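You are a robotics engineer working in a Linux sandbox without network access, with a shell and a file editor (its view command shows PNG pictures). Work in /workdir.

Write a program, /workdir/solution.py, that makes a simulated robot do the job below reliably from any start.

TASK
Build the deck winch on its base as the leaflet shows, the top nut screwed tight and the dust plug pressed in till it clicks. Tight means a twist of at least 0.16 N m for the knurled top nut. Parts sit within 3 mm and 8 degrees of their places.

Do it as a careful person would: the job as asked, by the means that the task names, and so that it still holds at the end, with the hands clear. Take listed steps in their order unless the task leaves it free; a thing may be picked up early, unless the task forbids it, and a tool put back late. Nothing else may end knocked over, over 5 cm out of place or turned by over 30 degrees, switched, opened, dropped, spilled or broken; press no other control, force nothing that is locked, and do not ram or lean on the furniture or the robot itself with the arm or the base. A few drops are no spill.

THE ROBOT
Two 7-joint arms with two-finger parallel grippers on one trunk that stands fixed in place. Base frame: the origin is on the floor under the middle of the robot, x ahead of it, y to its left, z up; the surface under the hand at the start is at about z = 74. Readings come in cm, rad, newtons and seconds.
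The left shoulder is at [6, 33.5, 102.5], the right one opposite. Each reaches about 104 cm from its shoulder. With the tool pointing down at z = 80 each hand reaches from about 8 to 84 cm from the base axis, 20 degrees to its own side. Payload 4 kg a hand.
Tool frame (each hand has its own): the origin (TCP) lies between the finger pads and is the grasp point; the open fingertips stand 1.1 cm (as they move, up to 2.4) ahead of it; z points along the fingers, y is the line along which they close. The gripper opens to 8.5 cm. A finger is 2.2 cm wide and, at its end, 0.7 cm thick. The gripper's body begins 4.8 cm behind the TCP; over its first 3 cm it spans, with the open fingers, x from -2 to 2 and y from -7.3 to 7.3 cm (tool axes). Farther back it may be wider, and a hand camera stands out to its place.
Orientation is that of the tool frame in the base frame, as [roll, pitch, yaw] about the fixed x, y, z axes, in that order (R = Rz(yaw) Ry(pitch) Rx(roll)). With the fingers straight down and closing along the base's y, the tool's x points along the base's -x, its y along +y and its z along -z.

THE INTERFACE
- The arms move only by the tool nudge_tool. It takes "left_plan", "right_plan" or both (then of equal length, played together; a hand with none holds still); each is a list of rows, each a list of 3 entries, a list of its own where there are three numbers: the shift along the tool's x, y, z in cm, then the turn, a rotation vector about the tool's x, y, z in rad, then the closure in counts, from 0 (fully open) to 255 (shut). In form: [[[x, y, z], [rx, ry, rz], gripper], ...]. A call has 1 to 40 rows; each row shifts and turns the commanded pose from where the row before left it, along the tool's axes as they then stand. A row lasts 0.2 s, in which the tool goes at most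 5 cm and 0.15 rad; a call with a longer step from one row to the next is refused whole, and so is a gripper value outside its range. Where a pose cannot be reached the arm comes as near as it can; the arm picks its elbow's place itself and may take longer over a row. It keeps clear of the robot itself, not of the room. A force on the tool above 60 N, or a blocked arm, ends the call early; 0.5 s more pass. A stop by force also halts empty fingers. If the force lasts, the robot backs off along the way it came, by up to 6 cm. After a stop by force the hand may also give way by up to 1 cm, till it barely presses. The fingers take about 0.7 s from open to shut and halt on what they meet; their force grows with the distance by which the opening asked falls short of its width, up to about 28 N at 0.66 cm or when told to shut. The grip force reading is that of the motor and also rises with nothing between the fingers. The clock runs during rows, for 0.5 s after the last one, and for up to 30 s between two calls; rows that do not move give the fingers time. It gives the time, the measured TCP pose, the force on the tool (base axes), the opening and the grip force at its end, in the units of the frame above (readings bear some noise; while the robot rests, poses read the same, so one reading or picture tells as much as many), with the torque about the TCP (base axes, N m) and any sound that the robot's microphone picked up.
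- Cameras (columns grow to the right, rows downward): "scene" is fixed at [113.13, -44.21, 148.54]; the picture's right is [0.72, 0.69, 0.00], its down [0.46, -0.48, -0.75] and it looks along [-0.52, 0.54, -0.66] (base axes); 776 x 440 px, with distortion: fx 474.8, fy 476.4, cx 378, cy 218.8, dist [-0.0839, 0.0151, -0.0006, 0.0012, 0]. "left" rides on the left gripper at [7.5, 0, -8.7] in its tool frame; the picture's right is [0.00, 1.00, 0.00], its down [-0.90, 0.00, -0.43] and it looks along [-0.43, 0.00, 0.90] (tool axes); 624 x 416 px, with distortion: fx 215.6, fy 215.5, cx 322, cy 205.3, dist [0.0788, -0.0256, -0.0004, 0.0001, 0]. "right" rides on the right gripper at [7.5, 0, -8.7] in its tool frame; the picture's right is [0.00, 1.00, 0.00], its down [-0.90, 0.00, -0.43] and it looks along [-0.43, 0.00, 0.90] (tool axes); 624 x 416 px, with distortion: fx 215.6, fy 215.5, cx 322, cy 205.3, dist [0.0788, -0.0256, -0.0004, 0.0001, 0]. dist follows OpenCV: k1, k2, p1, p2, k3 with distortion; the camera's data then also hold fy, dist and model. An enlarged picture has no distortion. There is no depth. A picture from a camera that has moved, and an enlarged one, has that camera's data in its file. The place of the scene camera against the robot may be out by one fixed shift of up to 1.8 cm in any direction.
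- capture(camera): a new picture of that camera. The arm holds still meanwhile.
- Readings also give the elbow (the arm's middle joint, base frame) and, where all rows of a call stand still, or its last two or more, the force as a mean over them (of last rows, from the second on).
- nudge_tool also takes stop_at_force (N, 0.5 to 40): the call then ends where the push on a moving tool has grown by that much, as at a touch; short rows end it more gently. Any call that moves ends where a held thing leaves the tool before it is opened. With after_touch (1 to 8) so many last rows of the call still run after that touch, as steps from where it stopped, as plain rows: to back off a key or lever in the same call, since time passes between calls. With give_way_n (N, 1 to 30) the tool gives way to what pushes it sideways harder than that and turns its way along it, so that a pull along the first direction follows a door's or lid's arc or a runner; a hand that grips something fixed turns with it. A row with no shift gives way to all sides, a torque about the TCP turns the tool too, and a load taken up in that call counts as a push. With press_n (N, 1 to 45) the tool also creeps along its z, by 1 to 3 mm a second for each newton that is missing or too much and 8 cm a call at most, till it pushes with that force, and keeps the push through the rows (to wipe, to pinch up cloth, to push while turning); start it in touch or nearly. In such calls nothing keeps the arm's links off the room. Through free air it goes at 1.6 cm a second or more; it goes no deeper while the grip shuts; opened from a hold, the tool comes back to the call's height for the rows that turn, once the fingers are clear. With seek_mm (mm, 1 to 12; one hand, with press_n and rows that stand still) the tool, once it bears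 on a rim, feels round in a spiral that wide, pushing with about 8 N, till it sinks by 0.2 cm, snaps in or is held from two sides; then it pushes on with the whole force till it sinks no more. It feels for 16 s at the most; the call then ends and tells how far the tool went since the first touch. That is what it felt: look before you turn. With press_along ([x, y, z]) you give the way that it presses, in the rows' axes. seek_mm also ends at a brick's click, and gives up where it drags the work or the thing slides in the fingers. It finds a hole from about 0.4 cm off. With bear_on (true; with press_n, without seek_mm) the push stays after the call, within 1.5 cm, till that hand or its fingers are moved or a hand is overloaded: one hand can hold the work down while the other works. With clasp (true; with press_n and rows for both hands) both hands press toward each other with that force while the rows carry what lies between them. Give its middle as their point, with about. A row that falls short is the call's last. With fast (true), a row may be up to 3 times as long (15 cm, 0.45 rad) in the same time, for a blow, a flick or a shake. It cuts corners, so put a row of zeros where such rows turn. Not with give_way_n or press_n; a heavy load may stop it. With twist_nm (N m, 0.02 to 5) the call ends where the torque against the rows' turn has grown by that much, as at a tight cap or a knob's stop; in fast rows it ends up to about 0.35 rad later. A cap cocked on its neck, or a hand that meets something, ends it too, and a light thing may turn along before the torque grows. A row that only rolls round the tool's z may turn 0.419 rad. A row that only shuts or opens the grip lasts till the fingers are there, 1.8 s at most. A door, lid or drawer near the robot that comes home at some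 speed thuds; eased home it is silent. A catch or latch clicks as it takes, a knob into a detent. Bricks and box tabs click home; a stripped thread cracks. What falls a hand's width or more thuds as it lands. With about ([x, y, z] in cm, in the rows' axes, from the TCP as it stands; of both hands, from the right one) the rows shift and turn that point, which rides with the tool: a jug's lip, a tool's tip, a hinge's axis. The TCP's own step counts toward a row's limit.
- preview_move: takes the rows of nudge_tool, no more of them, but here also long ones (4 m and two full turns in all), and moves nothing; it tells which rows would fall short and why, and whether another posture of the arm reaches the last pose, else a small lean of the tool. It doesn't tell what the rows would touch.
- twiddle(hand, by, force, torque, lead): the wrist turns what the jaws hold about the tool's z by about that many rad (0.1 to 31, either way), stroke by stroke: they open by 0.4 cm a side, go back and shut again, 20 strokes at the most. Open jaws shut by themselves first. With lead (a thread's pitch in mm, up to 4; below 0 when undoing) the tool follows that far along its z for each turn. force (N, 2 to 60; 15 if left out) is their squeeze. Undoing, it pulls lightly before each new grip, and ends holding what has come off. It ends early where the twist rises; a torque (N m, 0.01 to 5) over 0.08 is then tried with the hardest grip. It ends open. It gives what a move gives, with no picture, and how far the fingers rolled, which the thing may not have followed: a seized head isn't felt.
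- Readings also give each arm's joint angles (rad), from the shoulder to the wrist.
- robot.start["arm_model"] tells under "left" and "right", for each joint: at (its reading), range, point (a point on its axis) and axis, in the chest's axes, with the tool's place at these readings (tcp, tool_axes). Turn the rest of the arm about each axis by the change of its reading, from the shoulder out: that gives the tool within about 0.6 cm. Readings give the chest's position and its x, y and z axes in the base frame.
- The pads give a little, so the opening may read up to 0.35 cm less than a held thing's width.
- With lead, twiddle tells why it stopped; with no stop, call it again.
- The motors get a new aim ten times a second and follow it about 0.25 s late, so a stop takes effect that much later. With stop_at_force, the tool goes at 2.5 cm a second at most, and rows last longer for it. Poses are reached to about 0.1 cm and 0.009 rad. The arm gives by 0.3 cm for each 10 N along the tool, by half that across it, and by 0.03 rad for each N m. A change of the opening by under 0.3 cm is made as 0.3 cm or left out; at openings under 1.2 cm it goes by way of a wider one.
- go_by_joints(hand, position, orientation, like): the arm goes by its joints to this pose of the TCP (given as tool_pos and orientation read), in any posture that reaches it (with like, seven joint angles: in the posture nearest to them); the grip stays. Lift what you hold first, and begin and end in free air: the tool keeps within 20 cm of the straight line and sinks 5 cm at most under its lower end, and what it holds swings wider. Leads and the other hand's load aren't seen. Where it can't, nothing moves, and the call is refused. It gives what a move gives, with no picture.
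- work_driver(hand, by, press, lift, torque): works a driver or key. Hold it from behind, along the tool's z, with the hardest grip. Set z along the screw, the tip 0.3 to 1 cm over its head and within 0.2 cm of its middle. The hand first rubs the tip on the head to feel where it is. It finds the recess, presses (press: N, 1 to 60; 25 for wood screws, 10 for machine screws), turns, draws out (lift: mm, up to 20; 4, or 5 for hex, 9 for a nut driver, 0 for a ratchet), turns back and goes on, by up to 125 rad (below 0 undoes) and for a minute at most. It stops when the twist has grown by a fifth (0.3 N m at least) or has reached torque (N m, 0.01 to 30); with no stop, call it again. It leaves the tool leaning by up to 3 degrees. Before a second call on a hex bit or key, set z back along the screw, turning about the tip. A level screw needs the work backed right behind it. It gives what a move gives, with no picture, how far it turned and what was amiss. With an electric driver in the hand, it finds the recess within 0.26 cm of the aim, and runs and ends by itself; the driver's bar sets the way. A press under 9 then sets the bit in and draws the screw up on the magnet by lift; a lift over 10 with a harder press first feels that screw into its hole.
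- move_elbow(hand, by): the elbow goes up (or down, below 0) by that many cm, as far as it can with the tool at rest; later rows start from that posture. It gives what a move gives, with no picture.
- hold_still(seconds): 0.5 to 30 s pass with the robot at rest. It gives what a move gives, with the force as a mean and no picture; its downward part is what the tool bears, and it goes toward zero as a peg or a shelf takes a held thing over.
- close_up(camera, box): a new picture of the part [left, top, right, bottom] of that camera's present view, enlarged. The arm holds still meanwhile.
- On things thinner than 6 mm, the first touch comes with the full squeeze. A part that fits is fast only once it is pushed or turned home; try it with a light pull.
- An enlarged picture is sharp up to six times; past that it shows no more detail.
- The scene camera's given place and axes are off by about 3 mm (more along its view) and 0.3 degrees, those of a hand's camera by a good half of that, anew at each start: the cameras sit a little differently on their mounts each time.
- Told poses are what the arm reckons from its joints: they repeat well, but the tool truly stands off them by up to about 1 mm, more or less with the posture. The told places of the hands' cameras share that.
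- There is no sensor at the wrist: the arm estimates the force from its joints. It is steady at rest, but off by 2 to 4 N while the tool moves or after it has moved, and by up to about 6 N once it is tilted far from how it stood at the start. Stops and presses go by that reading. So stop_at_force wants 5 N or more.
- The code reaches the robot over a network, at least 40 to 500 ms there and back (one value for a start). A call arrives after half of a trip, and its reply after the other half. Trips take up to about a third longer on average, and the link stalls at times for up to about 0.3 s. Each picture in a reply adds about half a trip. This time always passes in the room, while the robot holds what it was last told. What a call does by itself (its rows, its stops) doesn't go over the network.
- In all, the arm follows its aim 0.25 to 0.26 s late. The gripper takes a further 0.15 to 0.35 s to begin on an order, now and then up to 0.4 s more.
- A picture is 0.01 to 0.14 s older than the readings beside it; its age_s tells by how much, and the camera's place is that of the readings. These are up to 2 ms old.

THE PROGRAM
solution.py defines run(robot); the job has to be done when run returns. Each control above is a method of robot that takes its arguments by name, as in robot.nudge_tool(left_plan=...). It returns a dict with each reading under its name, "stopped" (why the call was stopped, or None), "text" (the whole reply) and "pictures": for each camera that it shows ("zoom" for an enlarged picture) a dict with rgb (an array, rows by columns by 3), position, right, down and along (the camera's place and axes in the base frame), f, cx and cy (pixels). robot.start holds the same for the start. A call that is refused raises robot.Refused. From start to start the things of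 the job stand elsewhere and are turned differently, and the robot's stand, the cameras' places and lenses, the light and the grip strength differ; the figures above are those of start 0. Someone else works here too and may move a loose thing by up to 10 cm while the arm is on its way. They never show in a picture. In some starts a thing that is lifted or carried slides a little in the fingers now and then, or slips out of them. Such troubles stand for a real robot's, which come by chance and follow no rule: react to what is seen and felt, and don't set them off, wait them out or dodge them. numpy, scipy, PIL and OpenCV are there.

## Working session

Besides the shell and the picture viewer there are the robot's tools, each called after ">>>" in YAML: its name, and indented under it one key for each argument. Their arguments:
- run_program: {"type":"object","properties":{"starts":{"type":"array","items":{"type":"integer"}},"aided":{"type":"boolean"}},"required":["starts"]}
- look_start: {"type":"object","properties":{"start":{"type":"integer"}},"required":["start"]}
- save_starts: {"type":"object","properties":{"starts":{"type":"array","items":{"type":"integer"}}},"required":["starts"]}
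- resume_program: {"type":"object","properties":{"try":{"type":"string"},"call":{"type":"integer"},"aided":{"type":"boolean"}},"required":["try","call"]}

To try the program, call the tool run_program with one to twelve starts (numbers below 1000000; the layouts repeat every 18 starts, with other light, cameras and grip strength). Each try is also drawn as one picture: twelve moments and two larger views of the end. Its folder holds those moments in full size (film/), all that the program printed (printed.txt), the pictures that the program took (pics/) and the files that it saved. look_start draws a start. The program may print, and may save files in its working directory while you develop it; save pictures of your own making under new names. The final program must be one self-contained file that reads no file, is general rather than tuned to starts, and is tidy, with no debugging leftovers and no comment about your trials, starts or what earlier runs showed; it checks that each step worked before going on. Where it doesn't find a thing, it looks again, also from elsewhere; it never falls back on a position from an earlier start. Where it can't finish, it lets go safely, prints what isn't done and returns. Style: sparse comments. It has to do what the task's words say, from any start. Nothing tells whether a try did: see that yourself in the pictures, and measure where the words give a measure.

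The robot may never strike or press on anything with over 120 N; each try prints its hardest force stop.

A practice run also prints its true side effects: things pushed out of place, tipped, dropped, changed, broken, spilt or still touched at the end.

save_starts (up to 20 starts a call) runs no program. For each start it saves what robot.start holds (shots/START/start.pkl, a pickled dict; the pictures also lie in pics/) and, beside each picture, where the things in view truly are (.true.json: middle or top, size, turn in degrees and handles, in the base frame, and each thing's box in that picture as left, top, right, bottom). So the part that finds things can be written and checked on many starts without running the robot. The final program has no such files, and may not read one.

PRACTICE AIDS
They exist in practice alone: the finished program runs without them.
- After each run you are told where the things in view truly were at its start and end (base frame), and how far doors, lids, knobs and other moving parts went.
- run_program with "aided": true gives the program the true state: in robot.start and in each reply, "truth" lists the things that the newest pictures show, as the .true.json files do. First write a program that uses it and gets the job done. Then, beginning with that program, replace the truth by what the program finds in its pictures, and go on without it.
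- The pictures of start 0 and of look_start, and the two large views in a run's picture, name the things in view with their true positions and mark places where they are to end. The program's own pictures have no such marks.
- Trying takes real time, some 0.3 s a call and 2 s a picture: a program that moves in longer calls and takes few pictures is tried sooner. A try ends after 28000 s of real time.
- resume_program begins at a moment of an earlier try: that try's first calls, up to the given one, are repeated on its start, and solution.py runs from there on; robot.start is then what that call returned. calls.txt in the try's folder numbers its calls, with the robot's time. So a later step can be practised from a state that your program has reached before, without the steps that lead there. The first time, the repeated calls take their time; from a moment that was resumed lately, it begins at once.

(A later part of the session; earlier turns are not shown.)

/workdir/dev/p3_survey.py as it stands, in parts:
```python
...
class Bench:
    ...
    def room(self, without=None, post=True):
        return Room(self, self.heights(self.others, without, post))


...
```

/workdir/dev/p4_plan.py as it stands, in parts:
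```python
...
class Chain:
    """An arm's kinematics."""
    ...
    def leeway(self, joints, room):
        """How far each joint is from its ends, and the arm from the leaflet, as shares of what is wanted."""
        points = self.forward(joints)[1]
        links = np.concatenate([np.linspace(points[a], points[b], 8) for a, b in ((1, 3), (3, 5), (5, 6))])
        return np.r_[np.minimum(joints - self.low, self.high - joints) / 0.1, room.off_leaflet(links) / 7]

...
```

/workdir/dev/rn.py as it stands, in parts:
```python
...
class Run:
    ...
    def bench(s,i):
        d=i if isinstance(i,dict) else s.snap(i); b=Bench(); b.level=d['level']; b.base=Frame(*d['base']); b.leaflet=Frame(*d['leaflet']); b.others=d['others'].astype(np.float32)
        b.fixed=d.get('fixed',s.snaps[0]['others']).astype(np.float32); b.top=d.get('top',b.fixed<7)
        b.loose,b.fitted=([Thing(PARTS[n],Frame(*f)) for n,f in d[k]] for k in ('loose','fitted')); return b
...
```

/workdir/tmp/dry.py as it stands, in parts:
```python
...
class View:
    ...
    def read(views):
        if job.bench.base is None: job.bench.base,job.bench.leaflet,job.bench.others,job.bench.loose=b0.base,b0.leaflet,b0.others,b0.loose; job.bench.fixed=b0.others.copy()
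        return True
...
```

View /workdir/tmp/m.png

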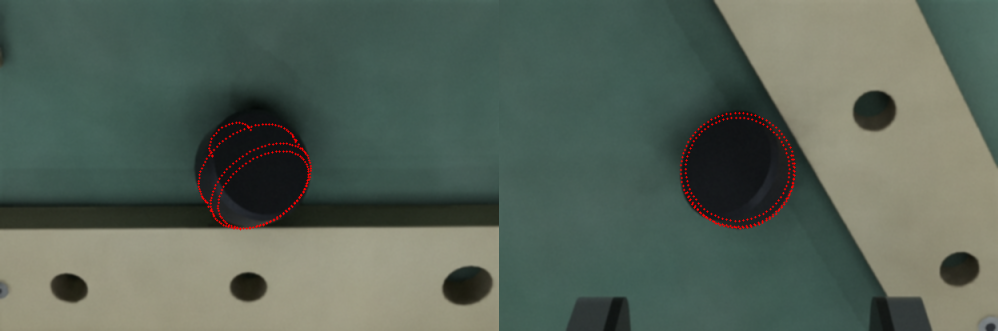

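>>> run_program:
  starts: [1,2,3,4,5,6,8,9,11,12,13,15]
  aided: true

```text
start 1: the program ran to its end; ended at 2871 s after 1122 calls; force stops 0; side effects: none; picture: runs/023_start1/film.png
truly, at the start (base frame, cm): gear pin middle [67.4, 7.1, 75.2], turned -122.0 degrees; winch gear middle [66.3, -15.3, 74.6], turned -136.0 degrees; roller bearing middle [71.8, 28.9, 74.9], turned -172.0 degrees; gear pin middle [49.4, -5.2, 75.2], turned -32.0 degrees; winch gear middle [72.5, 5.5, 74.6], turned -144.0 degrees; roller bearing middle [68.0, -5.7, 74.9], turned -160.0 degrees; thrust washer middle [59.0, 23.0, 75.0], turned -90.0 degrees; bearing spacer middle [45.4, -15.6, 74.6], turned 53.0 degrees; winch drum middle [57.9, -34.4, 77.5], turned 55.0 degrees; drive shaft middle [57.8, -20.2, 77.2], turned -118.0 degrees; knurled top nut middle [62.5, 10.2, 74.7], turned 99.0 degrees; dust plug middle [44.5, -5.8, 74.9], turned -7.0 degrees; winch leaflet middle [89.8, -19.1, 87.3], turned -84.0 degrees
truly, at the end (base frame, cm): gear pin middle [38.5, -11.5, 74.4], turned 174.0 degrees; winch drum middle [57.1, -7.0, 80.3], turned 53.0 degrees; drive shaft middle [55.9, -28.0, 74.9], turned 110.0 degrees; knurled top nut middle [57.0, -7.0, 84.6], turned 106.0 degrees; dust plug middle [21.1, -6.3, 75.3], turned -116.0 degrees
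Trouble: induced drop.
Trouble: the gear pin is not to be seen.
Trouble: the gear pin cannot be taken.
Trouble: the gear pin cannot be taken.
SKIPPED gear pin
Trouble: induced drop.
Trouble: induced drop.
Trouble: induced drop.
Trouble: induced drop.
Trouble: the drive shaft cannot be taken.
Trouble: the drive shaft cannot be taken.
SKIPPED drive shaft
Trouble: induced drop.
Trouble: the jaws did not get the dust plug.
Trouble: induced drop.
Trouble: the dust plug is not to be seen.
SKIPPED dust plug
Trouble: the dust plug did not click.
Trouble: the dust plug did not click.
SKIPPED dust plug
The winch is built.

start 2: the program ran to its end; ended at 4458 s after 1598 calls; force stops 0; side effects: none; picture: runs/023_start2/film.png
truly, at the start (base frame, cm): gear pin middle [65.7, 4.5, 75.2], turned 113.0 degrees; winch gear middle [51.1, 18.4, 74.6], turned 5.0 degrees; roller bearing middle [51.7, -6.2, 74.9], turned 152.0 degrees; gear pin middle [69.7, 1.7, 75.2], turned -19.0 degrees; winch gear middle [61.3, -4.8, 74.6], turned -159.0 degrees; roller bearing middle [54.5, 6.6, 74.9], turned -34.0 degrees; thrust washer middle [65.9, -18.0, 75.0], turned 86.0 degrees; bearing spacer middle [66.4, -11.8, 74.6], turned -27.0 degrees; winch drum middle [59.9, 45.7, 77.5], turned -65.0 degrees; drive shaft middle [76.4, 9.6, 77.2], turned -165.0 degrees; knurled top nut middle [65.9, 22.0, 74.7], turned -178.0 degrees; dust plug middle [82.2, -5.6, 74.9], turned 77.0 degrees; winch leaflet middle [37.5, 19.2, 87.3], turned 92.0 degrees; glove box middle [29.0, -38.0, 77.0], turned 93.0 degrees
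truly, at the end (base frame, cm): gear pin middle [68.0, 15.1, 77.0], turned -52.0 degrees; winch gear middle [64.3, 20.2, 76.1], turned 40.0 degrees; roller bearing middle [68.1, 12.0, 82.2], turned 21.0 degrees; gear pin middle [59.5, 8.7, 74.4], turned 177.0 degrees; winch gear middle [68.0, 15.1, 77.3], turned -160.0 degrees; roller bearing middle [68.0, 11.9, 79.2], turned -33.0 degrees; thrust washer middle [66.2, -16.1, 74.8], turned 118.0 degrees; bearing spacer middle [68.1, 12.0, 80.7], turned -86.0 degrees; winch drum middle [59.9, 45.7, 77.5], turned -65.0 degrees; drive shaft middle [100.4, 5.8, 75.0], turned -106.0 degrees; knurled top nut middle [65.9, 22.0, 74.7], turned -178.0 degrees; dust plug middle [82.2, -5.6, 74.9], turned 77.0 degrees; glove box middle [29.0, -38.0, 77.0], turned 93.0 degrees; winch leaflet middle [37.5, 19.2, 87.3], turned 92.0 degrees; screw box middle [29.0, -76.0, 76.5], turned 95.0 degrees
Trouble: induced drop.
Trouble: the gear pin is not to be seen.
Trouble: the gear pin cannot be taken.
Trouble: the gear pin cannot be taken.
SKIPPED gear pin
Trouble: the jaws did not get the gear.
Trouble: the jaws did not get the gear.
Trouble: induced drop.
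Trouble: the gear is not to be seen.
Trouble: the left arm fell short.
Trouble: the gear cannot be taken.
Trouble: the jaws did not get the gear.
Trouble: the left arm fell short.
SKIPPED gear
Trouble: the jaws did not get the thrust washer.
Trouble: the jaws did not get the thrust washer.
Trouble: the thrust washer cannot be taken.
Trouble: the thrust washer cannot be taken.
SKIPPED thrust washer
Trouble: induced drop.
Trouble: the bearing spacer is not to be seen.
Trouble: the bearing spacer is not to be seen.
Trouble: the bearing spacer is not to be seen.
SKIPPED bearing spacer
Trouble: induced drop.
Trouble: induced drop.
Trouble: the drive shaft is not to be seen.
Trouble: the left arm has no free way.
SKIPPED drive shaft
Trouble: the left arm has no free way.
Trouble: the left arm has no free way.
Trouble: the left arm has no free way.
Trouble: the left arm has no free way.
Traceback (most recent call last):
  File "solution.py", line 1691, in _
    try: return inner(s, action, *a)
                ~~~~~^^^^^^^^^^^^^^^
  File "solution.py", line 1581, in persist
    raise GiveUp
<run_path>.GiveUp

During handling of the above exception, another exception occurred:

Traceback (most recent call last):
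  File "solution.py", line 1661, in run
    try: _run(Logger(robot))
         ~~~~^^^^^^^^^^^^^^^
  File "solution.py", line 1604, in run
    job.build()
    ~~~~~~~~~^^
  File "solution.py", line 1586, in build
    self.persist(self.fit_part, step)
    ~~~~~~~~~~~~^^^^^^^^^^^^^^^^^^^^^
  File "solution.py", line 1640, in <lambda>
    setattr(cls, name, lambda s, *a, **k: outer(inner, s, *a, **k))
                                          ~~~~~^^^^^^^^^^^^^^^^^^^
  File "solution.py", line 1694, in _
    s.clear_hands()
    ~~~~~~~~~~~~~^^
  File "solution.py", line 1273, in clear_hands
    arm.park(None if self.bench.others is None else self.bench.room())
    ~~~~~~~~^^^^^^^^^^^^^^^^^^^^^^^^^^^^^^^^^^^^^^^^^^^^^^^^^^^^^^^^^^
  File "solution.py", line 1233, in park
    self.travel(room, self.aloft(*PARK))
    ~~~~~~~~~~~^^^^^^^^^^^^^^^^^^^^^^^^^
  File "solution.py", line 1186, in travel
    raise Trouble(f"the {self.name} arm has no free way")
<run_path>.Trouble: the left arm has no free way

start 3: the program ran to its end; ended at 2966 s after 1127 calls; force stops 0; side effects: none; picture: runs/023_start3/film.png
truly, at the start (base frame, cm): gear pin middle [51.8, -15.3, 75.2], turned 14.0 degrees; winch gear middle [68.8, 7.8, 74.6], turned -125.0 degrees; roller bearing middle [65.5, 29.9, 74.9], turned 155.0 degrees; gear pin middle [49.1, 6.8, 75.2], turned -148.0 degrees; winch gear middle [76.1, 15.9, 74.6], turned -163.0 degrees; roller bearing middle [42.6, 7.4, 74.9], turned 135.0 degrees; thrust washer middle [64.0, 18.0, 75.0], turned -90.0 degrees; bearing spacer middle [71.0, -0.8, 74.6], turned 2.0 degrees; winch drum middle [64.9, -41.9, 77.5], turned 173.0 degrees; drive shaft middle [69.9, -7.7, 77.2], turned -49.0 degrees; knurled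 top nut middle [51.7, -9.2, 74.7], turned -114.0 degrees; dust plug middle [74.2, 26.2, 74.9], turned -78.0 degrees
truly, at the end (base frame, cm): winch gear middle [61.9, -8.9, 77.3], turned 47.0 degrees; roller bearing middle [62.0, -12.0, 79.2], turned 154.0 degrees; gear pin middle [62.0, -9.0, 77.0], turned -149.0 degrees; winch gear middle [62.0, -15.1, 77.3], turned 177.0 degrees; roller bearing middle [80.7, -7.0, 75.8], turned -150.0 degrees; thrust washer middle [63.8, 16.1, 74.8], turned -98.0 degrees; bearing spacer middle [64.3, -8.5, 77.9], turned 87.0 degrees; winch drum middle [64.9, -41.9, 77.5], turned 173.0 degrees; drive shaft middle [69.9, -7.7, 77.2], turned -49.0 degrees; knurled top nut middle [51.7, -9.2, 74.7], turned -114.0 degrees; dust plug middle [74.2, 26.2, 74.9], turned -78.0 degrees; winch leaflet middle [94.4, -17.6, 87.3], turned -88.0 degrees
Trouble: induced drop.
Trouble: the gear cannot be taken.
Trouble: induced drop.
Trouble: induced drop.
Trouble: the jaws did not get the thrust washer.
Trouble: the thrust washer cannot be taken.
Trouble: the thrust washer cannot be taken.
SKIPPED thrust washer
Trouble: induced drop.
Trouble: the roller bearing is not to be seen.
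Trouble: the roller bearing is not to be seen.
SKIPPED roller bearing
Trouble: the jaws did not get the bearing spacer.
Trouble: induced drop.
Trouble: the bearing spacer cannot be taken.
Trouble: the bearing spacer cannot be taken.
SKIPPED bearing spacer
Trouble: induced drop.
Trouble: the right arm has no free way.
Trouble: the right arm has no free way.
Trouble: the right arm has no free way.
Trouble: the right arm has no free way.
Trouble: the right arm has no free way.
Trouble: the right arm has no free way.
SKIPPED roller bearing
Trouble: the right arm has no free way.
Trouble: the right arm has no free way.
Trouble: the right arm has no free way.
Trouble: the right arm has no free way.
Traceback (most recent call last):
  File "solution.py", line 1691, in _
    try: return inner(s, action, *a)
                ~~~~~^^^^^^^^^^^^^^^
  File "solution.py", line 1581, in persist
    raise GiveUp
<run_path>.GiveUp

During handling of the above exception, another exception occurred:

Traceback (most recent call last):
  File "solution.py", line 1661, in run
    try: _run(Logger(robot))
         ~~~~^^^^^^^^^^^^^^^
  File "solution.py", line 1604, in run
    job.build()
    ~~~~~~~~~^^
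  File "solution.py", line 1586, in build
    self.persist(self.fit_part, step)
    ~~~~~~~~~~~~^^^^^^^^^^^^^^^^^^^^^
  File "solution.py", line 1640, in <lambda>
    setattr(cls, name, lambda s, *a, **k: outer(inner, s, *a, **k))
                                          ~~~~~^^^^^^^^^^^^^^^^^^^
  File "solution.py", line 1694, in _
    s.clear_hands()
    ~~~~~~~~~~~~~^^
  File "solution.py", line 1273, in clear_hands
    arm.park(None if self.bench.others is None else self.bench.room())
    ~~~~~~~~^^^^^^^^^^^^^^^^^^^^^^^^^^^^^^^^^^^^^^^^^^^^^^^^^^^^^^^^^^
  File "solution.py", line 1233, in park
    self.travel(room, self.aloft(*PARK))
    ~~~~~~~~~~~^^^^^^^^^^^^^^^^^^^^^^^^^
  File "solution.py", line 1186, in travel
    raise Trouble(f"the {self.name} arm has no free way")
<run_path>.Trouble: the right arm has no free way

start 4: the program ran to its end; ended at 3001 s after 1252 calls; force stops 0; side effects: none; picture: runs/023_start4/film.png
truly, at the start (base frame, cm): gear pin middle [54.3, -6.0, 75.2], turned 109.0 degrees; winch gear middle [78.6, 10.0, 74.6], turned -14.0 degrees; roller bearing middle [62.1, 26.9, 74.9], turned 69.0 degrees; gear pin middle [74.2, -8.9, 75.2], turned -10.0 degrees; winch gear middle [72.3, 17.9, 74.6], turned 5.0 degrees; roller bearing middle [45.0, 26.1, 74.9], turned -118.0 degrees; thrust washer middle [63.3, 17.9, 75.0], turned -91.0 degrees; bearing spacer middle [58.5, 0.4, 74.6], turned -63.0 degrees; winch drum middle [59.5, -36.2, 77.5], turned 87.0 degrees; drive shaft middle [56.3, -20.7, 77.2], turned -155.0 degrees; knurled top nut middle [49.7, -11.1, 74.7], turned 100.0 degrees; dust plug middle [78.0, 24.1, 74.9], turned 175.0 degrees
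truly, at the end (base frame, cm): gear pin middle [62.4, -10.3, 86.5], turned 69.0 degrees; thrust washer middle [64.1, 15.7, 74.7], turned -91.0 degrees; winch drum middle [61.9, -11.9, 80.2], turned 87.0 degrees; drive shaft middle [62.1, -12.0, 83.0], turned 92.0 degrees; knurled top nut middle [62.0, -12.0, 84.6], turned 70.0 degrees; dust plug middle [61.7, 21.1, 74.9], turned 132.0 degrees
Trouble: induced drop.
Trouble: the gear pin is not to be seen.
Trouble: the gear pin cannot be taken.
Trouble: the jaws did not get the gear pin.
Trouble: the gear pin cannot be taken.
SKIPPED gear pin
Trouble: induced drop.
Trouble: induced drop.
Trouble: the jaws did not get the thrust washer.
Trouble: the thrust washer cannot be taken.
Trouble: the thrust washer cannot be taken.
SKIPPED thrust washer
Trouble: the bearing spacer is not to be seen.
Trouble: the bearing spacer is not to be seen.
SKIPPED bearing spacer
Trouble: induced drop.
Trouble: induced drop.
Trouble: the drive shaft cannot be taken.
Trouble: induced drop.
Trouble: the dust plug cannot be taken.
Trouble: the dust plug cannot be taken.
SKIPPED dust plug
Trouble: the dust plug did not click.
Trouble: the dust plug did not click.
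SKIPPED dust plug
The winch is built.

start 5: the program ran to its end; ended at 2459 s after 960 calls; force stops 0; side effects: none; picture: runs/023_start5/film.png
truly, at the start (base frame, cm): gear pin middle [52.5, 17.1, 75.2], turned -134.0 degrees; winch gear middle [72.6, 25.6, 74.6], turned 64.0 degrees; roller bearing middle [67.2, -4.5, 74.9], turned -132.0 degrees; gear pin middle [56.4, 17.7, 75.2], turned 28.0 degrees; winch gear middle [58.9, -19.9, 74.6], turned -84.0 degrees; roller bearing middle [86.6, -4.2, 74.9], turned -94.0 degrees; thrust washer middle [66.4, -13.0, 75.0], turned 87.0 degrees; bearing spacer middle [57.6, 9.8, 74.6], turned 137.0 degrees; winch drum middle [63.3, 47.3, 77.5], turned -161.0 degrees; drive shaft middle [55.8, 1.1, 77.2], turned 81.0 degrees; knurled top nut middle [80.3, 7.9, 74.7], turned 66.0 degrees; dust plug middle [49.6, -11.6, 74.9], turned 56.0 degrees; winch leaflet middle [36.8, 20.2, 87.3], turned 91.0 degrees; glove box middle [29.0, -33.0, 77.0], turned 93.0 degrees
truly, at the end (base frame, cm): winch gear middle [68.0, 20.0, 77.3], turned 64.0 degrees; roller bearing middle [68.0, 17.0, 79.2], turned -131.0 degrees; winch gear middle [68.0, 14.0, 77.3], turned -60.0 degrees; roller bearing middle [68.0, 16.9, 82.2], turned 177.0 degrees; thrust washer middle [67.2, -13.9, 75.0], turned 87.0 degrees; bearing spacer middle [68.0, 17.0, 80.7], turned 69.0 degrees; winch drum middle [55.7, 49.0, 77.5], turned -160.0 degrees; drive shaft middle [68.0, 17.0, 83.0], turned -106.0 degrees; knurled top nut middle [80.3, 7.9, 74.7], turned 66.0 degrees; dust plug middle [49.6, -11.6, 74.9], turned 56.0 degrees; glove box middle [29.0, -33.0, 77.0], turned 93.0 degrees; winch leaflet middle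 [37.4, 20.1, 87.3], turned 91.0 degrees; screw box middle [29.0, 69.0, 76.9], turned 84.0 degrees; screw box middle [29.0, -71.0, 76.5], turned 95.0 degrees
Trouble: induced drop.
Trouble: induced drop.
Trouble: the jaws did not get the thrust washer.
Trouble: the thrust washer cannot be taken.
Trouble: the thrust washer cannot be taken.
SKIPPED thrust washer
Trouble: induced drop.
Trouble: the bearing spacer is not to be seen.
Trouble: the bearing spacer is not to be seen.
SKIPPED bearing spacer
Trouble: induced drop.
Trouble: the right arm was stopped: stopped in row 11 (right hand): the arm was blocked (forearm on something outside); the commanded pose is now the measured one.
Trouble: induced drop.
Trouble: the right arm has no free way.
Traceback (most recent call last):
  File "solution.py", line 1661, in run
    try: _run(Logger(robot))
         ~~~~^^^^^^^^^^^^^^^
  File "solution.py", line 1604, in run
    job.build()
    ~~~~~~~~~^^
  File "solution.py", line 1586, in build
    self.persist(self.fit_part, step)
    ~~~~~~~~~~~~^^^^^^^^^^^^^^^^^^^^^
  File "solution.py", line 1640, in <lambda>
    setattr(cls, name, lambda s, *a, **k: outer(inner, s, *a, **k))
                                          ~~~~~^^^^^^^^^^^^^^^^^^^
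  File "solution.py", line 1691, in _
    try: return inner(s, action, *a)
                ~~~~~^^^^^^^^^^^^^^^
  File "solution.py", line 1574, in persist
    return action(*arguments)
  File "solution.py", line 1489, in fit_part
    self.insert(carry)
    ~~~~~~~~~~~^^^^^^^
  File "solution.py", line 1640, in <lambda>
    setattr(cls, name, lambda s, *a, **k: outer(inner, s, *a, **k))
                                          ~~~~~^^^^^^^^^^^^^^^^^^^
  File "solution.py", line 1681, in _
    way = route(arm.chain, arm.joints(), s.bench.room(), bulk(arm.width(), arm.grip), arm.pose(), goal, low=True)[0]
          ~~~~~~~~~~~~~~~~~~~~~~~~~~~~~~~~~~~~~~~~~~~~~~~~~~~~~~~~~~~~~~~~~~~~~~~~~~~~~~~~~~~~~~~~~~~~~~~~~~~~~~~^^^
TypeError: 'NoneType' object is not subscriptable

start 6: the program ran to its end; ended at 487 s after 223 calls; force stops 0; side effects: none; picture: runs/023_start6/film.png
truly, at the start (base frame, cm): gear pin middle [75.1, 6.0, 75.2], turned 47.0 degrees; winch gear middle [63.9, 30.6, 74.6], turned -83.0 degrees; roller bearing middle [43.4, 11.2, 74.9], turned -136.0 degrees; gear pin middle [72.2, 14.4, 75.2], turned -10.0 degrees; winch gear middle [45.6, -2.4, 74.6], turned -34.0 degrees; roller bearing middle [46.9, 19.2, 74.9], turned -33.0 degrees; thrust washer middle [64.0, 18.0, 75.0], turned -90.0 degrees; bearing spacer middle [66.2, 11.8, 74.6], turned 158.0 degrees; winch drum middle [62.1, -47.4, 77.5], turned -4.0 degrees; drive shaft middle [47.7, -13.1, 77.2], turned -144.0 degrees; knurled top nut middle [54.2, -30.4, 74.7], turned 102.0 degrees; dust plug middle [70.6, -8.6, 74.9], turned -133.0 degrees
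truly, at the end (base frame, cm): gear pin middle [72.9, 1.5, 74.4], turned 7.0 degrees; winch gear middle [63.9, 30.6, 74.6], turned -83.0 degrees; roller bearing middle [43.4, 11.2, 74.9], turned -136.0 degrees; gear pin middle [62.0, -8.9, 77.0], turned -30.0 degrees; winch gear middle [45.6, -2.4, 74.6], turned -34.0 degrees; roller bearing middle [46.9, 19.2, 74.9], turned -33.0 degrees; thrust washer middle [64.0, 18.0, 75.0], turned -90.0 degrees; bearing spacer middle [66.2, 11.8, 74.6], turned 158.0 degrees; winch drum middle [62.1, -47.4, 77.5], turned -4.0 degrees; drive shaft middle [47.7, -13.1, 77.2], turned -144.0 degrees; knurled top nut middle [54.2, -30.4, 74.7], turned 102.0 degrees; dust plug middle [70.6, -8.6, 74.9], turned -133.0 degrees; winch leaflet middle [90.6, -14.1, 87.3], turned -81.0 degrees
Trouble: induced drop.
Trouble: induced drop.
Trouble: the left arm has no free way.
Trouble: the left arm has no free way.
Trouble: the left arm has no free way.
Trouble: the left arm has no free way.
Trouble: the left arm has no free way.
Trouble: the left arm has no free way.
SKIPPED gear pin
Trouble: the left arm has no free way.
Trouble: the left arm has no free way.
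Trouble: the left arm has no free way.
Trouble: the left arm has no free way.
Traceback (most recent call last):
  File "solution.py", line 1691, in _
    try: return inner(s, action, *a)
                ~~~~~^^^^^^^^^^^^^^^
  File "solution.py", line 1581, in persist
    raise GiveUp
<run_path>.GiveUp

During handling of the above exception, another exception occurred:

Traceback (most recent call last):
  File "solution.py", line 1661, in run
    try: _run(Logger(robot))
         ~~~~^^^^^^^^^^^^^^^
  File "solution.py", line 1604, in run
    job.build()
    ~~~~~~~~~^^
  File "solution.py", line 1586, in build
    self.persist(self.fit_part, step)
    ~~~~~~~~~~~~^^^^^^^^^^^^^^^^^^^^^
  File "solution.py", line 1640, in <lambda>
    setattr(cls, name, lambda s, *a, **k: outer(inner, s, *a, **k))
                                          ~~~~~^^^^^^^^^^^^^^^^^^^
  File "solution.py", line 1694, in _
    s.clear_hands()
    ~~~~~~~~~~~~~^^
  File "solution.py", line 1273, in clear_hands
    arm.park(None if self.bench.others is None else self.bench.room())
    ~~~~~~~~^^^^^^^^^^^^^^^^^^^^^^^^^^^^^^^^^^^^^^^^^^^^^^^^^^^^^^^^^^
  File "solution.py", line 1233, in park
    self.travel(room, self.aloft(*PARK))
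    ~~~~~~~~~~~^^^^^^^^^^^^^^^^^^^^^^^^^
  File "solution.py", line 1186, in travel
    raise Trouble(f"the {self.name} arm has no free way")
<run_path>.Trouble: the left arm has no free way

start 8: the program ran to its end; ended at 3382 s after 1440 calls; force stops 0; side effects: none; picture: runs/023_start8/film.png
truly, at the start (base frame, cm): gear pin middle [68.1, 4.9, 75.2], turned 123.0 degrees; winch gear middle [81.2, 10.4, 74.6], turned 93.0 degrees; roller bearing middle [45.6, 15.9, 74.9], turned -131.0 degrees; gear pin middle [54.5, -11.8, 75.2], turned -163.0 degrees; winch gear middle [57.8, -3.2, 74.6], turned -26.0 degrees; roller bearing middle [48.8, 2.3, 74.9], turned 48.0 degrees; thrust washer middle [64.0, 18.0, 75.0], turned -90.0 degrees; bearing spacer middle [73.6, 5.9, 74.6], turned -32.0 degrees; winch drum middle [57.1, -26.5, 77.5], turned 52.0 degrees; drive shaft middle [69.7, -14.9, 77.2], turned 105.0 degrees; knurled top nut middle [47.0, -7.4, 74.7], turned 108.0 degrees; dust plug middle [64.3, 8.2, 74.9], turned 110.0 degrees; winch leaflet middle [87.1, -23.2, 87.3], turned -77.0 degrees
truly, at the end (base frame, cm): gear pin middle [65.2, -3.2, 74.4], turned -173.0 degrees; winch drum middle [62.0, -12.0, 80.3], turned 47.0 degrees; drive shaft middle [62.0, -12.0, 83.0], turned -104.0 degrees; knurled top nut middle [62.0, -12.0, 84.6], turned 88.0 degrees; dust plug middle [62.0, -12.0, 86.3], turned 72.0 degrees
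Trouble: induced drop.
Trouble: the gear pin is not to be seen.
Trouble: the gear pin cannot be taken.
Trouble: the gear pin cannot be taken.
Trouble: the gear pin cannot be taken.
SKIPPED gear pin
Trouble: the jaws did not get the thrust washer.
Trouble: the jaws did not get the thrust washer.
Trouble: the jaws did not get the thrust washer.
Trouble: induced drop.
Trouble: induced drop.
Trouble: induced drop.
Trouble: induced drop.
Trouble: induced drop.
Trouble: induced drop.
Trouble: the dust plug is not in its place.
Trouble: the dust plug did not click.
Trouble: the dust plug did not click.
SKIPPED dust plug
The winch is built.

start 9: the program ran to its end; ended at 110 s after 54 calls; force stops 0; side effects: none; picture: runs/023_start9/film.png
truly, at the start (base frame, cm): gear pin middle [62.9, 5.8, 75.2], turned 114.0 degrees; winch gear middle [62.9, 36.1, 74.6], turned -79.0 degrees; roller bearing middle [45.4, 25.8, 74.9], turned 144.0 degrees; gear pin middle [66.0, -13.2, 75.2], turned -29.0 degrees; winch gear middle [41.6, 9.2, 74.6], turned 143.0 degrees; roller bearing middle [72.9, 0.6, 74.9], turned 48.0 degrees; thrust washer middle [64.0, 28.0, 75.0], turned -90.0 degrees; bearing spacer middle [76.7, -10.0, 74.6], turned -38.0 degrees; winch drum middle [62.9, -27.2, 77.5], turned 176.0 degrees; drive shaft middle [63.8, -17.5, 77.2], turned -123.0 degrees; knurled top nut middle [50.1, -6.2, 74.7], turned -43.0 degrees; dust plug middle [66.1, 18.9, 74.9], turned -15.0 degrees
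truly, at the end (base frame, cm): gear pin middle [62.9, 5.8, 75.2], turned 114.0 degrees; winch gear middle [62.9, 36.1, 74.6], turned -79.0 degrees; roller bearing middle [45.4, 25.8, 74.9], turned 144.0 degrees; gear pin middle [63.4, 2.1, 77.9], turned -43.0 degrees; winch gear middle [41.6, 9.2, 74.6], turned 143.0 degrees; roller bearing middle [72.9, 0.6, 74.9], turned 48.0 degrees; thrust washer middle [64.0, 28.0, 75.0], turned -90.0 degrees; bearing spacer middle [76.7, -10.0, 74.6], turned -38.0 degrees; winch drum middle [62.9, -27.2, 77.5], turned 176.0 degrees; drive shaft middle [63.8, -17.5, 77.2], turned -123.0 degrees; knurled top nut middle [50.1, -6.2, 74.7], turned -43.0 degrees; dust plug middle [66.1, 18.9, 74.9], turned -15.0 degrees; winch leaflet middle [96.1, 7.9, 87.3], turned -94.0 degrees
Trouble: induced drop.
Trouble: the right arm has no free way.
Trouble: the right arm has no free way.
Trouble: the right arm fell short.
Trouble: the right arm fell short.
Trouble: the right arm fell short.
Trouble: the right arm fell short.
SKIPPED gear pin
Trouble: the right arm fell short.
Trouble: the right arm fell short.
Trouble: the right arm fell short.
Trouble: the right arm fell short.
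Traceback (most recent call last):
  File "solution.py", line 1691, in _
    try: return inner(s, action, *a)
                ~~~~~^^^^^^^^^^^^^^^
  File "solution.py", line 1581, in persist
    raise GiveUp
<run_path>.GiveUp

During handling of the above exception, another exception occurred:

Traceback (most recent call last):
  File "solution.py", line 1661, in run
    try: _run(Logger(robot))
         ~~~~^^^^^^^^^^^^^^^
  File "solution.py", line 1604, in run
    job.build()
    ~~~~~~~~~^^
  File "solution.py", line 1586, in build
    self.persist(self.fit_part, step)
    ~~~~~~~~~~~~^^^^^^^^^^^^^^^^^^^^^
  File "solution.py", line 1640, in <lambda>
    setattr(cls, name, lambda s, *a, **k: outer(inner, s, *a, **k))
                                          ~~~~~^^^^^^^^^^^^^^^^^^^
  File "solution.py", line 1694, in _
    s.clear_hands()
    ~~~~~~~~~~~~~^^
  File "solution.py", line 1273, in clear_hands
    arm.park(None if self.bench.others is None else self.bench.room())
    ~~~~~~~~^^^^^^^^^^^^^^^^^^^^^^^^^^^^^^^^^^^^^^^^^^^^^^^^^^^^^^^^^^
  File "solution.py", line 1233, in park
    self.travel(room, self.aloft(*PARK))
    ~~~~~~~~~~~^^^^^^^^^^^^^^^^^^^^^^^^^
  File "solution.py", line 1185, in travel
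    self.lift(np.clip(ALOFT - self.pose()[2], 0, 3))
    ~~~~~~~~~^^^^^^^^^^^^^^^^^^^^^^^^^^^^^^^^^^^^^^^
  File "solution.py", line 1178, in lift
    return self.move(raised(self.pose(), by), step, **how)
           ~~~~~~~~~^^^^^^^^^^^^^^^^^^^^^^^^^^^^^^^^^^^^^^
  File "solution.py", line 1162, in move
    raise Trouble(f"the {self.name} arm fell short")
<run_path>.Trouble: the right arm fell short

start 11: the program ran to its end; ended at 2061 s after 940 calls; force stops 0; side effects: none; picture: runs/023_start11/film.png
truly, at the start (base frame, cm): gear pin middle [33.4, 1.9, 75.2], turned 60.0 degrees; winch gear middle [71.8, 17.2, 74.6], turned -16.0 degrees; roller bearing middle [62.8, 10.3, 74.9], turned -97.0 degrees; gear pin middle [48.2, 12.4, 75.2], turned -71.0 degrees; winch gear middle [56.9, -16.8, 74.6], turned 148.0 degrees; roller bearing middle [74.4, -23.3, 74.9], turned 149.0 degrees; thrust washer middle [59.0, 23.0, 75.0], turned -90.0 degrees; bearing spacer middle [71.9, -3.9, 74.6], turned 142.0 degrees; winch drum middle [63.5, -38.1, 77.5], turned -111.0 degrees; drive shaft middle [63.1, -21.9, 77.2], turned 40.0 degrees; knurled top nut middle [56.3, -25.8, 74.7], turned 134.0 degrees; dust plug middle [53.9, 1.6, 74.9], turned -32.0 degrees
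truly, at the end (base frame, cm): roller bearing middle [56.9, -6.9, 82.6], turned -92.0 degrees; gear pin middle [47.8, -6.9, 74.4], turned -20.0 degrees; winch drum middle [56.9, -6.9, 80.3], turned -111.0 degrees; drive shaft middle [57.0, -7.0, 83.0], turned -149.0 degrees; knurled top nut middle [57.0, -7.0, 84.6], turned 131.0 degrees; dust plug middle [57.0, -7.0, 86.3], turned -32.0 degrees
Trouble: induced drop.
Trouble: induced drop.
Trouble: the gear pin cannot be taken.
Trouble: the gear pin cannot be taken.
SKIPPED gear pin
Trouble: induced drop.
Trouble: induced drop.
Trouble: induced drop.
Trouble: induced drop.
Trouble: induced drop.
Trouble: induced drop.
Trouble: induced drop.
Trouble: induced drop.
The winch is built.

start 12: the program ran to its end; ended at 3447 s after 1417 calls; force stops 0; side effects: none; picture: runs/023_start12/film.png
truly, at the start (base frame, cm): gear pin middle [33.2, 10.8, 75.2], turned -1.0 degrees; winch gear middle [64.5, 1.5, 74.6], turned -107.0 degrees; roller bearing middle [70.6, -5.3, 74.9], turned 31.0 degrees; gear pin middle [45.8, -8.4, 75.2], turned -67.0 degrees; winch gear middle [60.4, 8.1, 74.6], turned 129.0 degrees; roller bearing middle [68.2, -14.3, 74.9], turned 164.0 degrees; thrust washer middle [59.0, 23.0, 75.0], turned -90.0 degrees; bearing spacer middle [38.8, -11.7, 74.6], turned 2.0 degrees; winch drum middle [54.7, -37.1, 77.5], turned -156.0 degrees; drive shaft middle [70.4, -23.4, 77.2], turned -24.0 degrees; knurled top nut middle [69.3, -42.6, 74.7], turned 19.0 degrees; dust plug middle [53.3, 15.9, 75.0], turned 17.0 degrees
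truly, at the end (base frame, cm): winch drum middle [57.0, -7.0, 80.3], turned -157.0 degrees; drive shaft middle [57.0, -7.0, 83.0], turned -80.0 degrees; knurled top nut middle [57.0, -7.0, 84.6], turned 15.0 degrees; dust plug middle [57.0, -7.0, 86.3], turned -99.0 degrees
Trouble: induced drop.
Trouble: induced drop.
Trouble: the gear cannot be taken.
Trouble: the jaws did not get the gear.
Trouble: induced drop.
Trouble: the roller bearing left the fingers.
Trouble: induced drop.
Trouble: induced drop.
Trouble: induced drop.
Trouble: induced drop.
Trouble: the jaws did not get the drive shaft.
Trouble: the drive shaft left the fingers.
Trouble: induced drop.
Trouble: the top nut is not to be seen.
Trouble: induced drop.
The winch is built.

start 13: the program ran to its end; ended at 334 s after 130 calls; force stops 0; side effects: none; picture: runs/023_start13/film.png
truly, at the start (base frame, cm): gear pin middle [41.1, 7.9, 75.2], turned -150.0 degrees; winch gear middle [68.4, 10.7, 74.6], turned 44.0 degrees; roller bearing middle [79.3, 2.7, 74.9], turned -120.0 degrees; gear pin middle [48.2, 11.1, 75.2], turned -133.0 degrees; winch gear middle [78.5, 36.6, 74.6], turned 77.0 degrees; roller bearing middle [53.2, 7.1, 74.9], turned -119.0 degrees; thrust washer middle [64.0, 28.0, 75.0], turned -90.0 degrees; bearing spacer middle [39.6, 21.3, 74.6], turned 39.0 degrees; winch drum middle [47.7, -8.6, 77.5], turned -116.0 degrees; drive shaft middle [78.6, -26.7, 77.2], turned -60.0 degrees; knurled top nut middle [63.1, -13.8, 74.7], turned 173.0 degrees; dust plug middle [37.5, 6.9, 74.9], turned 4.0 degrees
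truly, at the end (base frame, cm): gear pin middle [41.1, 7.9, 75.2], turned -150.0 degrees; winch gear middle [68.4, 10.7, 74.6], turned 44.0 degrees; roller bearing middle [79.3, 2.7, 74.9], turned -120.0 degrees; gear pin middle [48.2, 11.1, 75.2], turned -133.0 degrees; winch gear middle [78.5, 36.6, 74.6], turned 77.0 degrees; roller bearing middle [53.2, 7.1, 74.9], turned -119.0 degrees; thrust washer middle [64.0, 28.0, 75.0], turned -90.0 degrees; bearing spacer middle [39.6, 21.3, 74.6], turned 39.0 degrees; winch drum middle [47.7, -8.6, 77.5], turned -116.0 degrees; drive shaft middle [78.6, -26.7, 77.2], turned -60.0 degrees; knurled top nut middle [63.1, -13.8, 74.7], turned 173.0 degrees; dust plug middle [37.5, 6.9, 74.9], turned 4.0 degrees
Trouble: the left arm has no free way.
Trouble: the left arm has no free way.
Trouble: the left arm has no free way.
Trouble: the left arm has no free way.
Trouble: the left arm has no free way.
Trouble: the left arm has no free way.
Trouble: the left arm has no free way.
SKIPPED gear pin
Trouble: the left arm has no free way.
Trouble: the left arm has no free way.
Trouble: the left arm has no free way.
Trouble: the left arm has no free way.
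Traceback (most recent call last):
  File "solution.py", line 1691, in _
    try: return inner(s, action, *a)
                ~~~~~^^^^^^^^^^^^^^^
  File "solution.py", line 1581, in persist
    raise GiveUp
<run_path>.GiveUp

During handling of the above exception, another exception occurred:

Traceback (most recent call last):
  File "solution.py", line 1661, in run
    try: _run(Logger(robot))
         ~~~~^^^^^^^^^^^^^^^
  File "solution.py", line 1604, in run
    job.build()
    ~~~~~~~~~^^
  File "solution.py", line 1586, in build
    self.persist(self.fit_part, step)
    ~~~~~~~~~~~~^^^^^^^^^^^^^^^^^^^^^
  File "solution.py", line 1640, in <lambda>
    setattr(cls, name, lambda s, *a, **k: outer(inner, s, *a, **k))
                                          ~~~~~^^^^^^^^^^^^^^^^^^^
  File "solution.py", line 1694, in _
    s.clear_hands()
    ~~~~~~~~~~~~~^^
  File "solution.py", line 1273, in clear_hands
    arm.park(None if self.bench.others is None else self.bench.room())
    ~~~~~~~~^^^^^^^^^^^^^^^^^^^^^^^^^^^^^^^^^^^^^^^^^^^^^^^^^^^^^^^^^^
  File "solution.py", line 1233, in park
    self.travel(room, self.aloft(*PARK))
    ~~~~~~~~~~~^^^^^^^^^^^^^^^^^^^^^^^^^
  File "solution.py", line 1186, in travel
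    raise Trouble(f"the {self.name} arm has no free way")
<run_path>.Trouble: the left arm has no free way

start 15: the program ran to its end; ended at 1428 s after 525 calls; force stops 0; side effects: none; picture: runs/023_start15/film.png
truly, at the start (base frame, cm): gear pin middle [61.2, 19.7, 75.2], turned -12.0 degrees; winch gear middle [66.7, 4.7, 74.6], turned -111.0 degrees; roller bearing middle [67.3, 24.9, 74.9], turned 15.0 degrees; gear pin middle [46.4, -10.4, 75.2], turned -13.0 degrees; winch gear middle [72.0, -16.1, 74.6], turned 170.0 degrees; roller bearing middle [53.2, -7.1, 74.9], turned -163.0 degrees; thrust washer middle [59.0, 12.9, 75.0], turned -91.0 degrees; bearing spacer middle [68.2, -23.8, 74.6], turned -109.0 degrees; winch drum middle [60.5, -43.3, 77.5], turned -3.0 degrees; drive shaft middle [48.5, -18.1, 77.2], turned -161.0 degrees; knurled top nut middle [41.3, -19.4, 74.7], turned -128.0 degrees; dust plug middle [42.1, -4.6, 74.9], turned 94.0 degrees
truly, at the end (base frame, cm): gear pin middle [63.5, 4.7, 74.4], turned 0.0 degrees; winch gear middle [57.0, -19.7, 78.0], turned 40.0 degrees; roller bearing middle [67.3, 24.9, 74.9], turned 15.0 degrees; gear pin middle [57.0, -13.9, 77.0], turned -13.0 degrees; winch gear middle [57.0, -14.0, 77.3], turned -96.0 degrees; roller bearing middle [53.2, -7.1, 74.9], turned -163.0 degrees; thrust washer middle [59.0, 12.9, 75.0], turned -91.0 degrees; bearing spacer middle [68.2, -23.8, 74.6], turned -109.0 degrees; winch drum middle [60.5, -43.3, 77.5], turned -3.0 degrees; drive shaft middle [48.5, -18.1, 77.2], turned -161.0 degrees; knurled top nut middle [41.3, -19.4, 74.7], turned -128.0 degrees; dust plug middle [42.1, -4.6, 74.9], turned 94.0 degrees
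Trouble: induced drop.
Trouble: the gear pin cannot be taken.
Trouble: the gear pin cannot be taken.
SKIPPED gear pin
Trouble: induced drop.
Trouble: induced drop.
Trouble: the right arm has no free way.
Trouble: the right arm has no free way.
Trouble: the right arm has no free way.
Trouble: the right arm has no free way.
Trouble: the right arm has no free way.
Trouble: the right arm has no free way.
SKIPPED gear
Trouble: the right arm has no free way.
Trouble: the right arm has no free way.
Trouble: the right arm has no free way.
Trouble: the right arm has no free way.
Traceback (most recent call last):
  File "solution.py", line 1691, in _
    try: return inner(s, action, *a)
                ~~~~~^^^^^^^^^^^^^^^
  File "solution.py", line 1581, in persist
    raise GiveUp
<run_path>.GiveUp

During handling of the above exception, another exception occurred:

Traceback (most recent call last):
  File "solution.py", line 1661, in run
    try: _run(Logger(robot))
         ~~~~^^^^^^^^^^^^^^^
  File "solution.py", line 1604, in run
    job.build()
    ~~~~~~~~~^^
  File "solution.py", line 1586, in build
    self.persist(self.fit_part, step)
    ~~~~~~~~~~~~^^^^^^^^^^^^^^^^^^^^^
  File "solution.py", line 1640, in <lambda>
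    setattr(cls, name, lambda s, *a, **k: outer(inner, s, *a, **k))
                                          ~~~~~^^^^^^^^^^^^^^^^^^^
  File "solution.py", line 1694, in _
    s.clear_hands()
    ~~~~~~~~~~~~~^^
  File "solution.py", line 1273, in clear_hands
    arm.park(None if self.bench.others is None else self.bench.room())
    ~~~~~~~~^^^^^^^^^^^^^^^^^^^^^^^^^^^^^^^^^^^^^^^^^^^^^^^^^^^^^^^^^^
  File "solution.py", line 1233, in park
    self.travel(room, self.aloft(*PARK))
    ~~~~~~~~~~~^^^^^^^^^^^^^^^^^^^^^^^^^
  File "solution.py", line 1186, in travel
    raise Trouble(f"the {self.name} arm has no free way")
<run_path>.Trouble: the right arm has no free way
```

```bash
cd /workdir
for s in 13 9 6 15; do echo == $s; grep -n -m1 -B5 -A3 "no free way" runs/023_start$s/notes.txt | cut -c1-210; done
```

```text
== 13
12-[86] identify gear pin at [64. 28. 75.] -> 0.21 [66.57 28.34 74.27] 93 true [((41.1, 7.9, 75.2), 0), ((48.2, 11.1, 75.2), 0)]
13-[92] identify gear pin at [ 26. -24.  75.] -> 0.08 [ 26.62 -22.04  82.62] 76 true [((41.1, 7.9, 75.2), 0), ((48.2, 11.1, 75.2), 0)]
14-[100] identify gear pin at [102. -54.  75.] -> 0.42 [ 98.33 -54.56  73.94] 62 true [((41.1, 7.9, 75.2), 0), ((48.2, 11.1, 75.2), 0)]
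15-[108] identify gear pin at [96. 55. 75.] -> 0.38 [96.49 53.02 75.5 ] 33 true [((41.1, 7.9, 75.2), 0), ((48.2, 11.1, 75.2), 0)]
16-[114] identify gear pin at [72. -2. 75.] -> 0.33 [66.21  5.39 76.67] 44 true [((41.1, 7.9, 75.2), 0), ((48.2, 11.1, 75.2), 0)]
17:[119] TROUBLE the left arm has no free way None
18-[120] TROUBLE the left arm has no free way None
19-[121] TROUBLE the left arm has no free way None
20-[122] TROUBLE the left arm has no free way None
== 9
6-[35]  look [-0.05  0.02  0.  ] 0.18 0.78
7-[37]  down [-0.02 -0.   -0.03 -0.    0.  ] False [2.3, -0.4, -0.8] depth 1.30 gap 1.20
8-[38]  shut 0.82 [-0.02 -0.   -0.03 -0.    0.  ] [2.3, -0.4, -0.8]
9-[42] DROP gear pin from [1.37 4.19 6.69] tip -15.27
10-[43] TROUBLE induced drop [63.35  3.66 84.15]
11:[44] TROUBLE the right arm has no free way None
12-[45] TROUBLE the right arm has no free way None
13-[46]   * nudge_tool None {'right hand out of reach, approached as far as the arm can': 'row 1 (row 1: joint 4 at its end (1 is at the shoulder); short by 0.4 cm and 0.017 rad)'}
14-[46] TROUBLE the right arm fell short None
== 6
34-[182] identify gear pin at [ 72. -27.  75.] -> 0.17 [ 72.91 -24.78  75.42] 85 true [((72.9, 1.5, 74.4), 90), ((62.0, -8.9, 77.0), 0)]
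35-[188] identify gear pin at [100. -61.  75.] -> 0.42 [ 99.01 -61.09  75.98] 34 true [((72.9, 1.5, 74.4), 90), ((62.0, -8.9, 77.0), 0)]
36-[196] identify gear pin at [83. -1. 75.] -> 0.22 [78.58  1.94 75.61] 32 true [((72.9, 1.5, 74.4), 90), ((62.0, -8.9, 77.0), 0)]
37-[202] identify gear pin at [78.  8. 75.] -> 0.28 [73.02  1.55 74.34] 93 true [((72.9, 1.5, 74.4), 90), ((62.0, -8.9, 77.0), 0)]
38-[208] identify gear pin at [68.  8. 75.] -> 0.21 [72.61  1.61 74.8 ] 78 true [((72.9, 1.5, 74.4), 90), ((62.0, -8.9, 77.0), 0)]
39:[213] TROUBLE the left arm has no free way None
40-[214] TROUBLE the left arm has no free way None
41-[215] TROUBLE the left arm has no free way None
42-[216] TROUBLE the left arm has no free way None
== 15
89-[488] identify gear at [ 63. -23.  76.] -> 0.30 [ 61.69 -18.52  78.11] 61 true [((57.0, -19.7, 78.0), 132), ((57.0, -14.0, 77.3), 180)]
90-[494] identify gear at [ 51. -11.  76.] -> 0.27 [ 55.19 -10.7   76.73] 87 true [((57.0, -19.7, 78.0), 132), ((57.0, -14.0, 77.3), 180)]
91-[500] identify gear at [ 63. -11.  76.] -> 0.32 [ 61.43 -17.38  78.1 ] 58 true [((57.0, -19.7, 78.0), 132), ((57.0, -14.0, 77.3), 180)]
92-[506] identify gear at [ 67. -32.  75.] -> 0.24 [ 69.73 -30.75  75.57] 96 true [((57.0, -19.7, 78.0), 132), ((57.0, -14.0, 77.3), 180)]
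93-[512] identify gear at [51.  5. 75.] -> 0.25 [50.51 11.78 75.65] 81 true [((57.0, -19.7, 78.0), 132), ((57.0, -14.0, 77.3), 180)]
94:[515] TROUBLE the right arm has no free way None
95-[516] TROUBLE the right arm has no free way None
96-[517] TROUBLE the right arm has no free way None
97-[518] TROUBLE the right arm has no free way None
```

```bash
cd /workdir && cat > tmp/t44.py <<'E'
exec(open('/workdir/dev/rn.py').read())
for s in (13,9,6,15,3,2,5):
    R=Run(f'023_start{s}'); c=[int(l.split(']')[0][1:]) for l in R.notes if 'no free way' in l][0]; l=[l for l in R.notes if 'no free way' in l][0]; h='left' if 'left' in l else 'right'
    r=R.last[c-1]; ch=Chain(R.start,h); q=np.array(r[h+'_joint angles']); 
    try: b=R.bench(c)
    except Exception: b=None
    print(s,c,h,np.array(r[h+'_tool_pos']),np.array(r[h+'_orientation']),'q',q.round(2),'elbow',r[h+'_elbow'],b and ch.leeway(q,b.room()).round(1))
print(ch.low,ch.high)
E
python3 tmp/t44.py
```

```text
Traceback (most recent call last):
  File "/workdir/tmp/t44.py", line 3, in <module>
    R=Run(f'023_start{s}'); c=[int(l.split(']')[0][1:]) for l in R.notes if 'no free way' in l][0]; l=[l for l in R.notes if 'no free way' in l][0]; h='left' if 'left' in l else 'right'
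                               ~~~^^^^^^^^^^^^^^^^^^^^^
ValueError: invalid literal for int() with base 10: '   raise Trouble(f"the {self.name} arm has no free way")'
```

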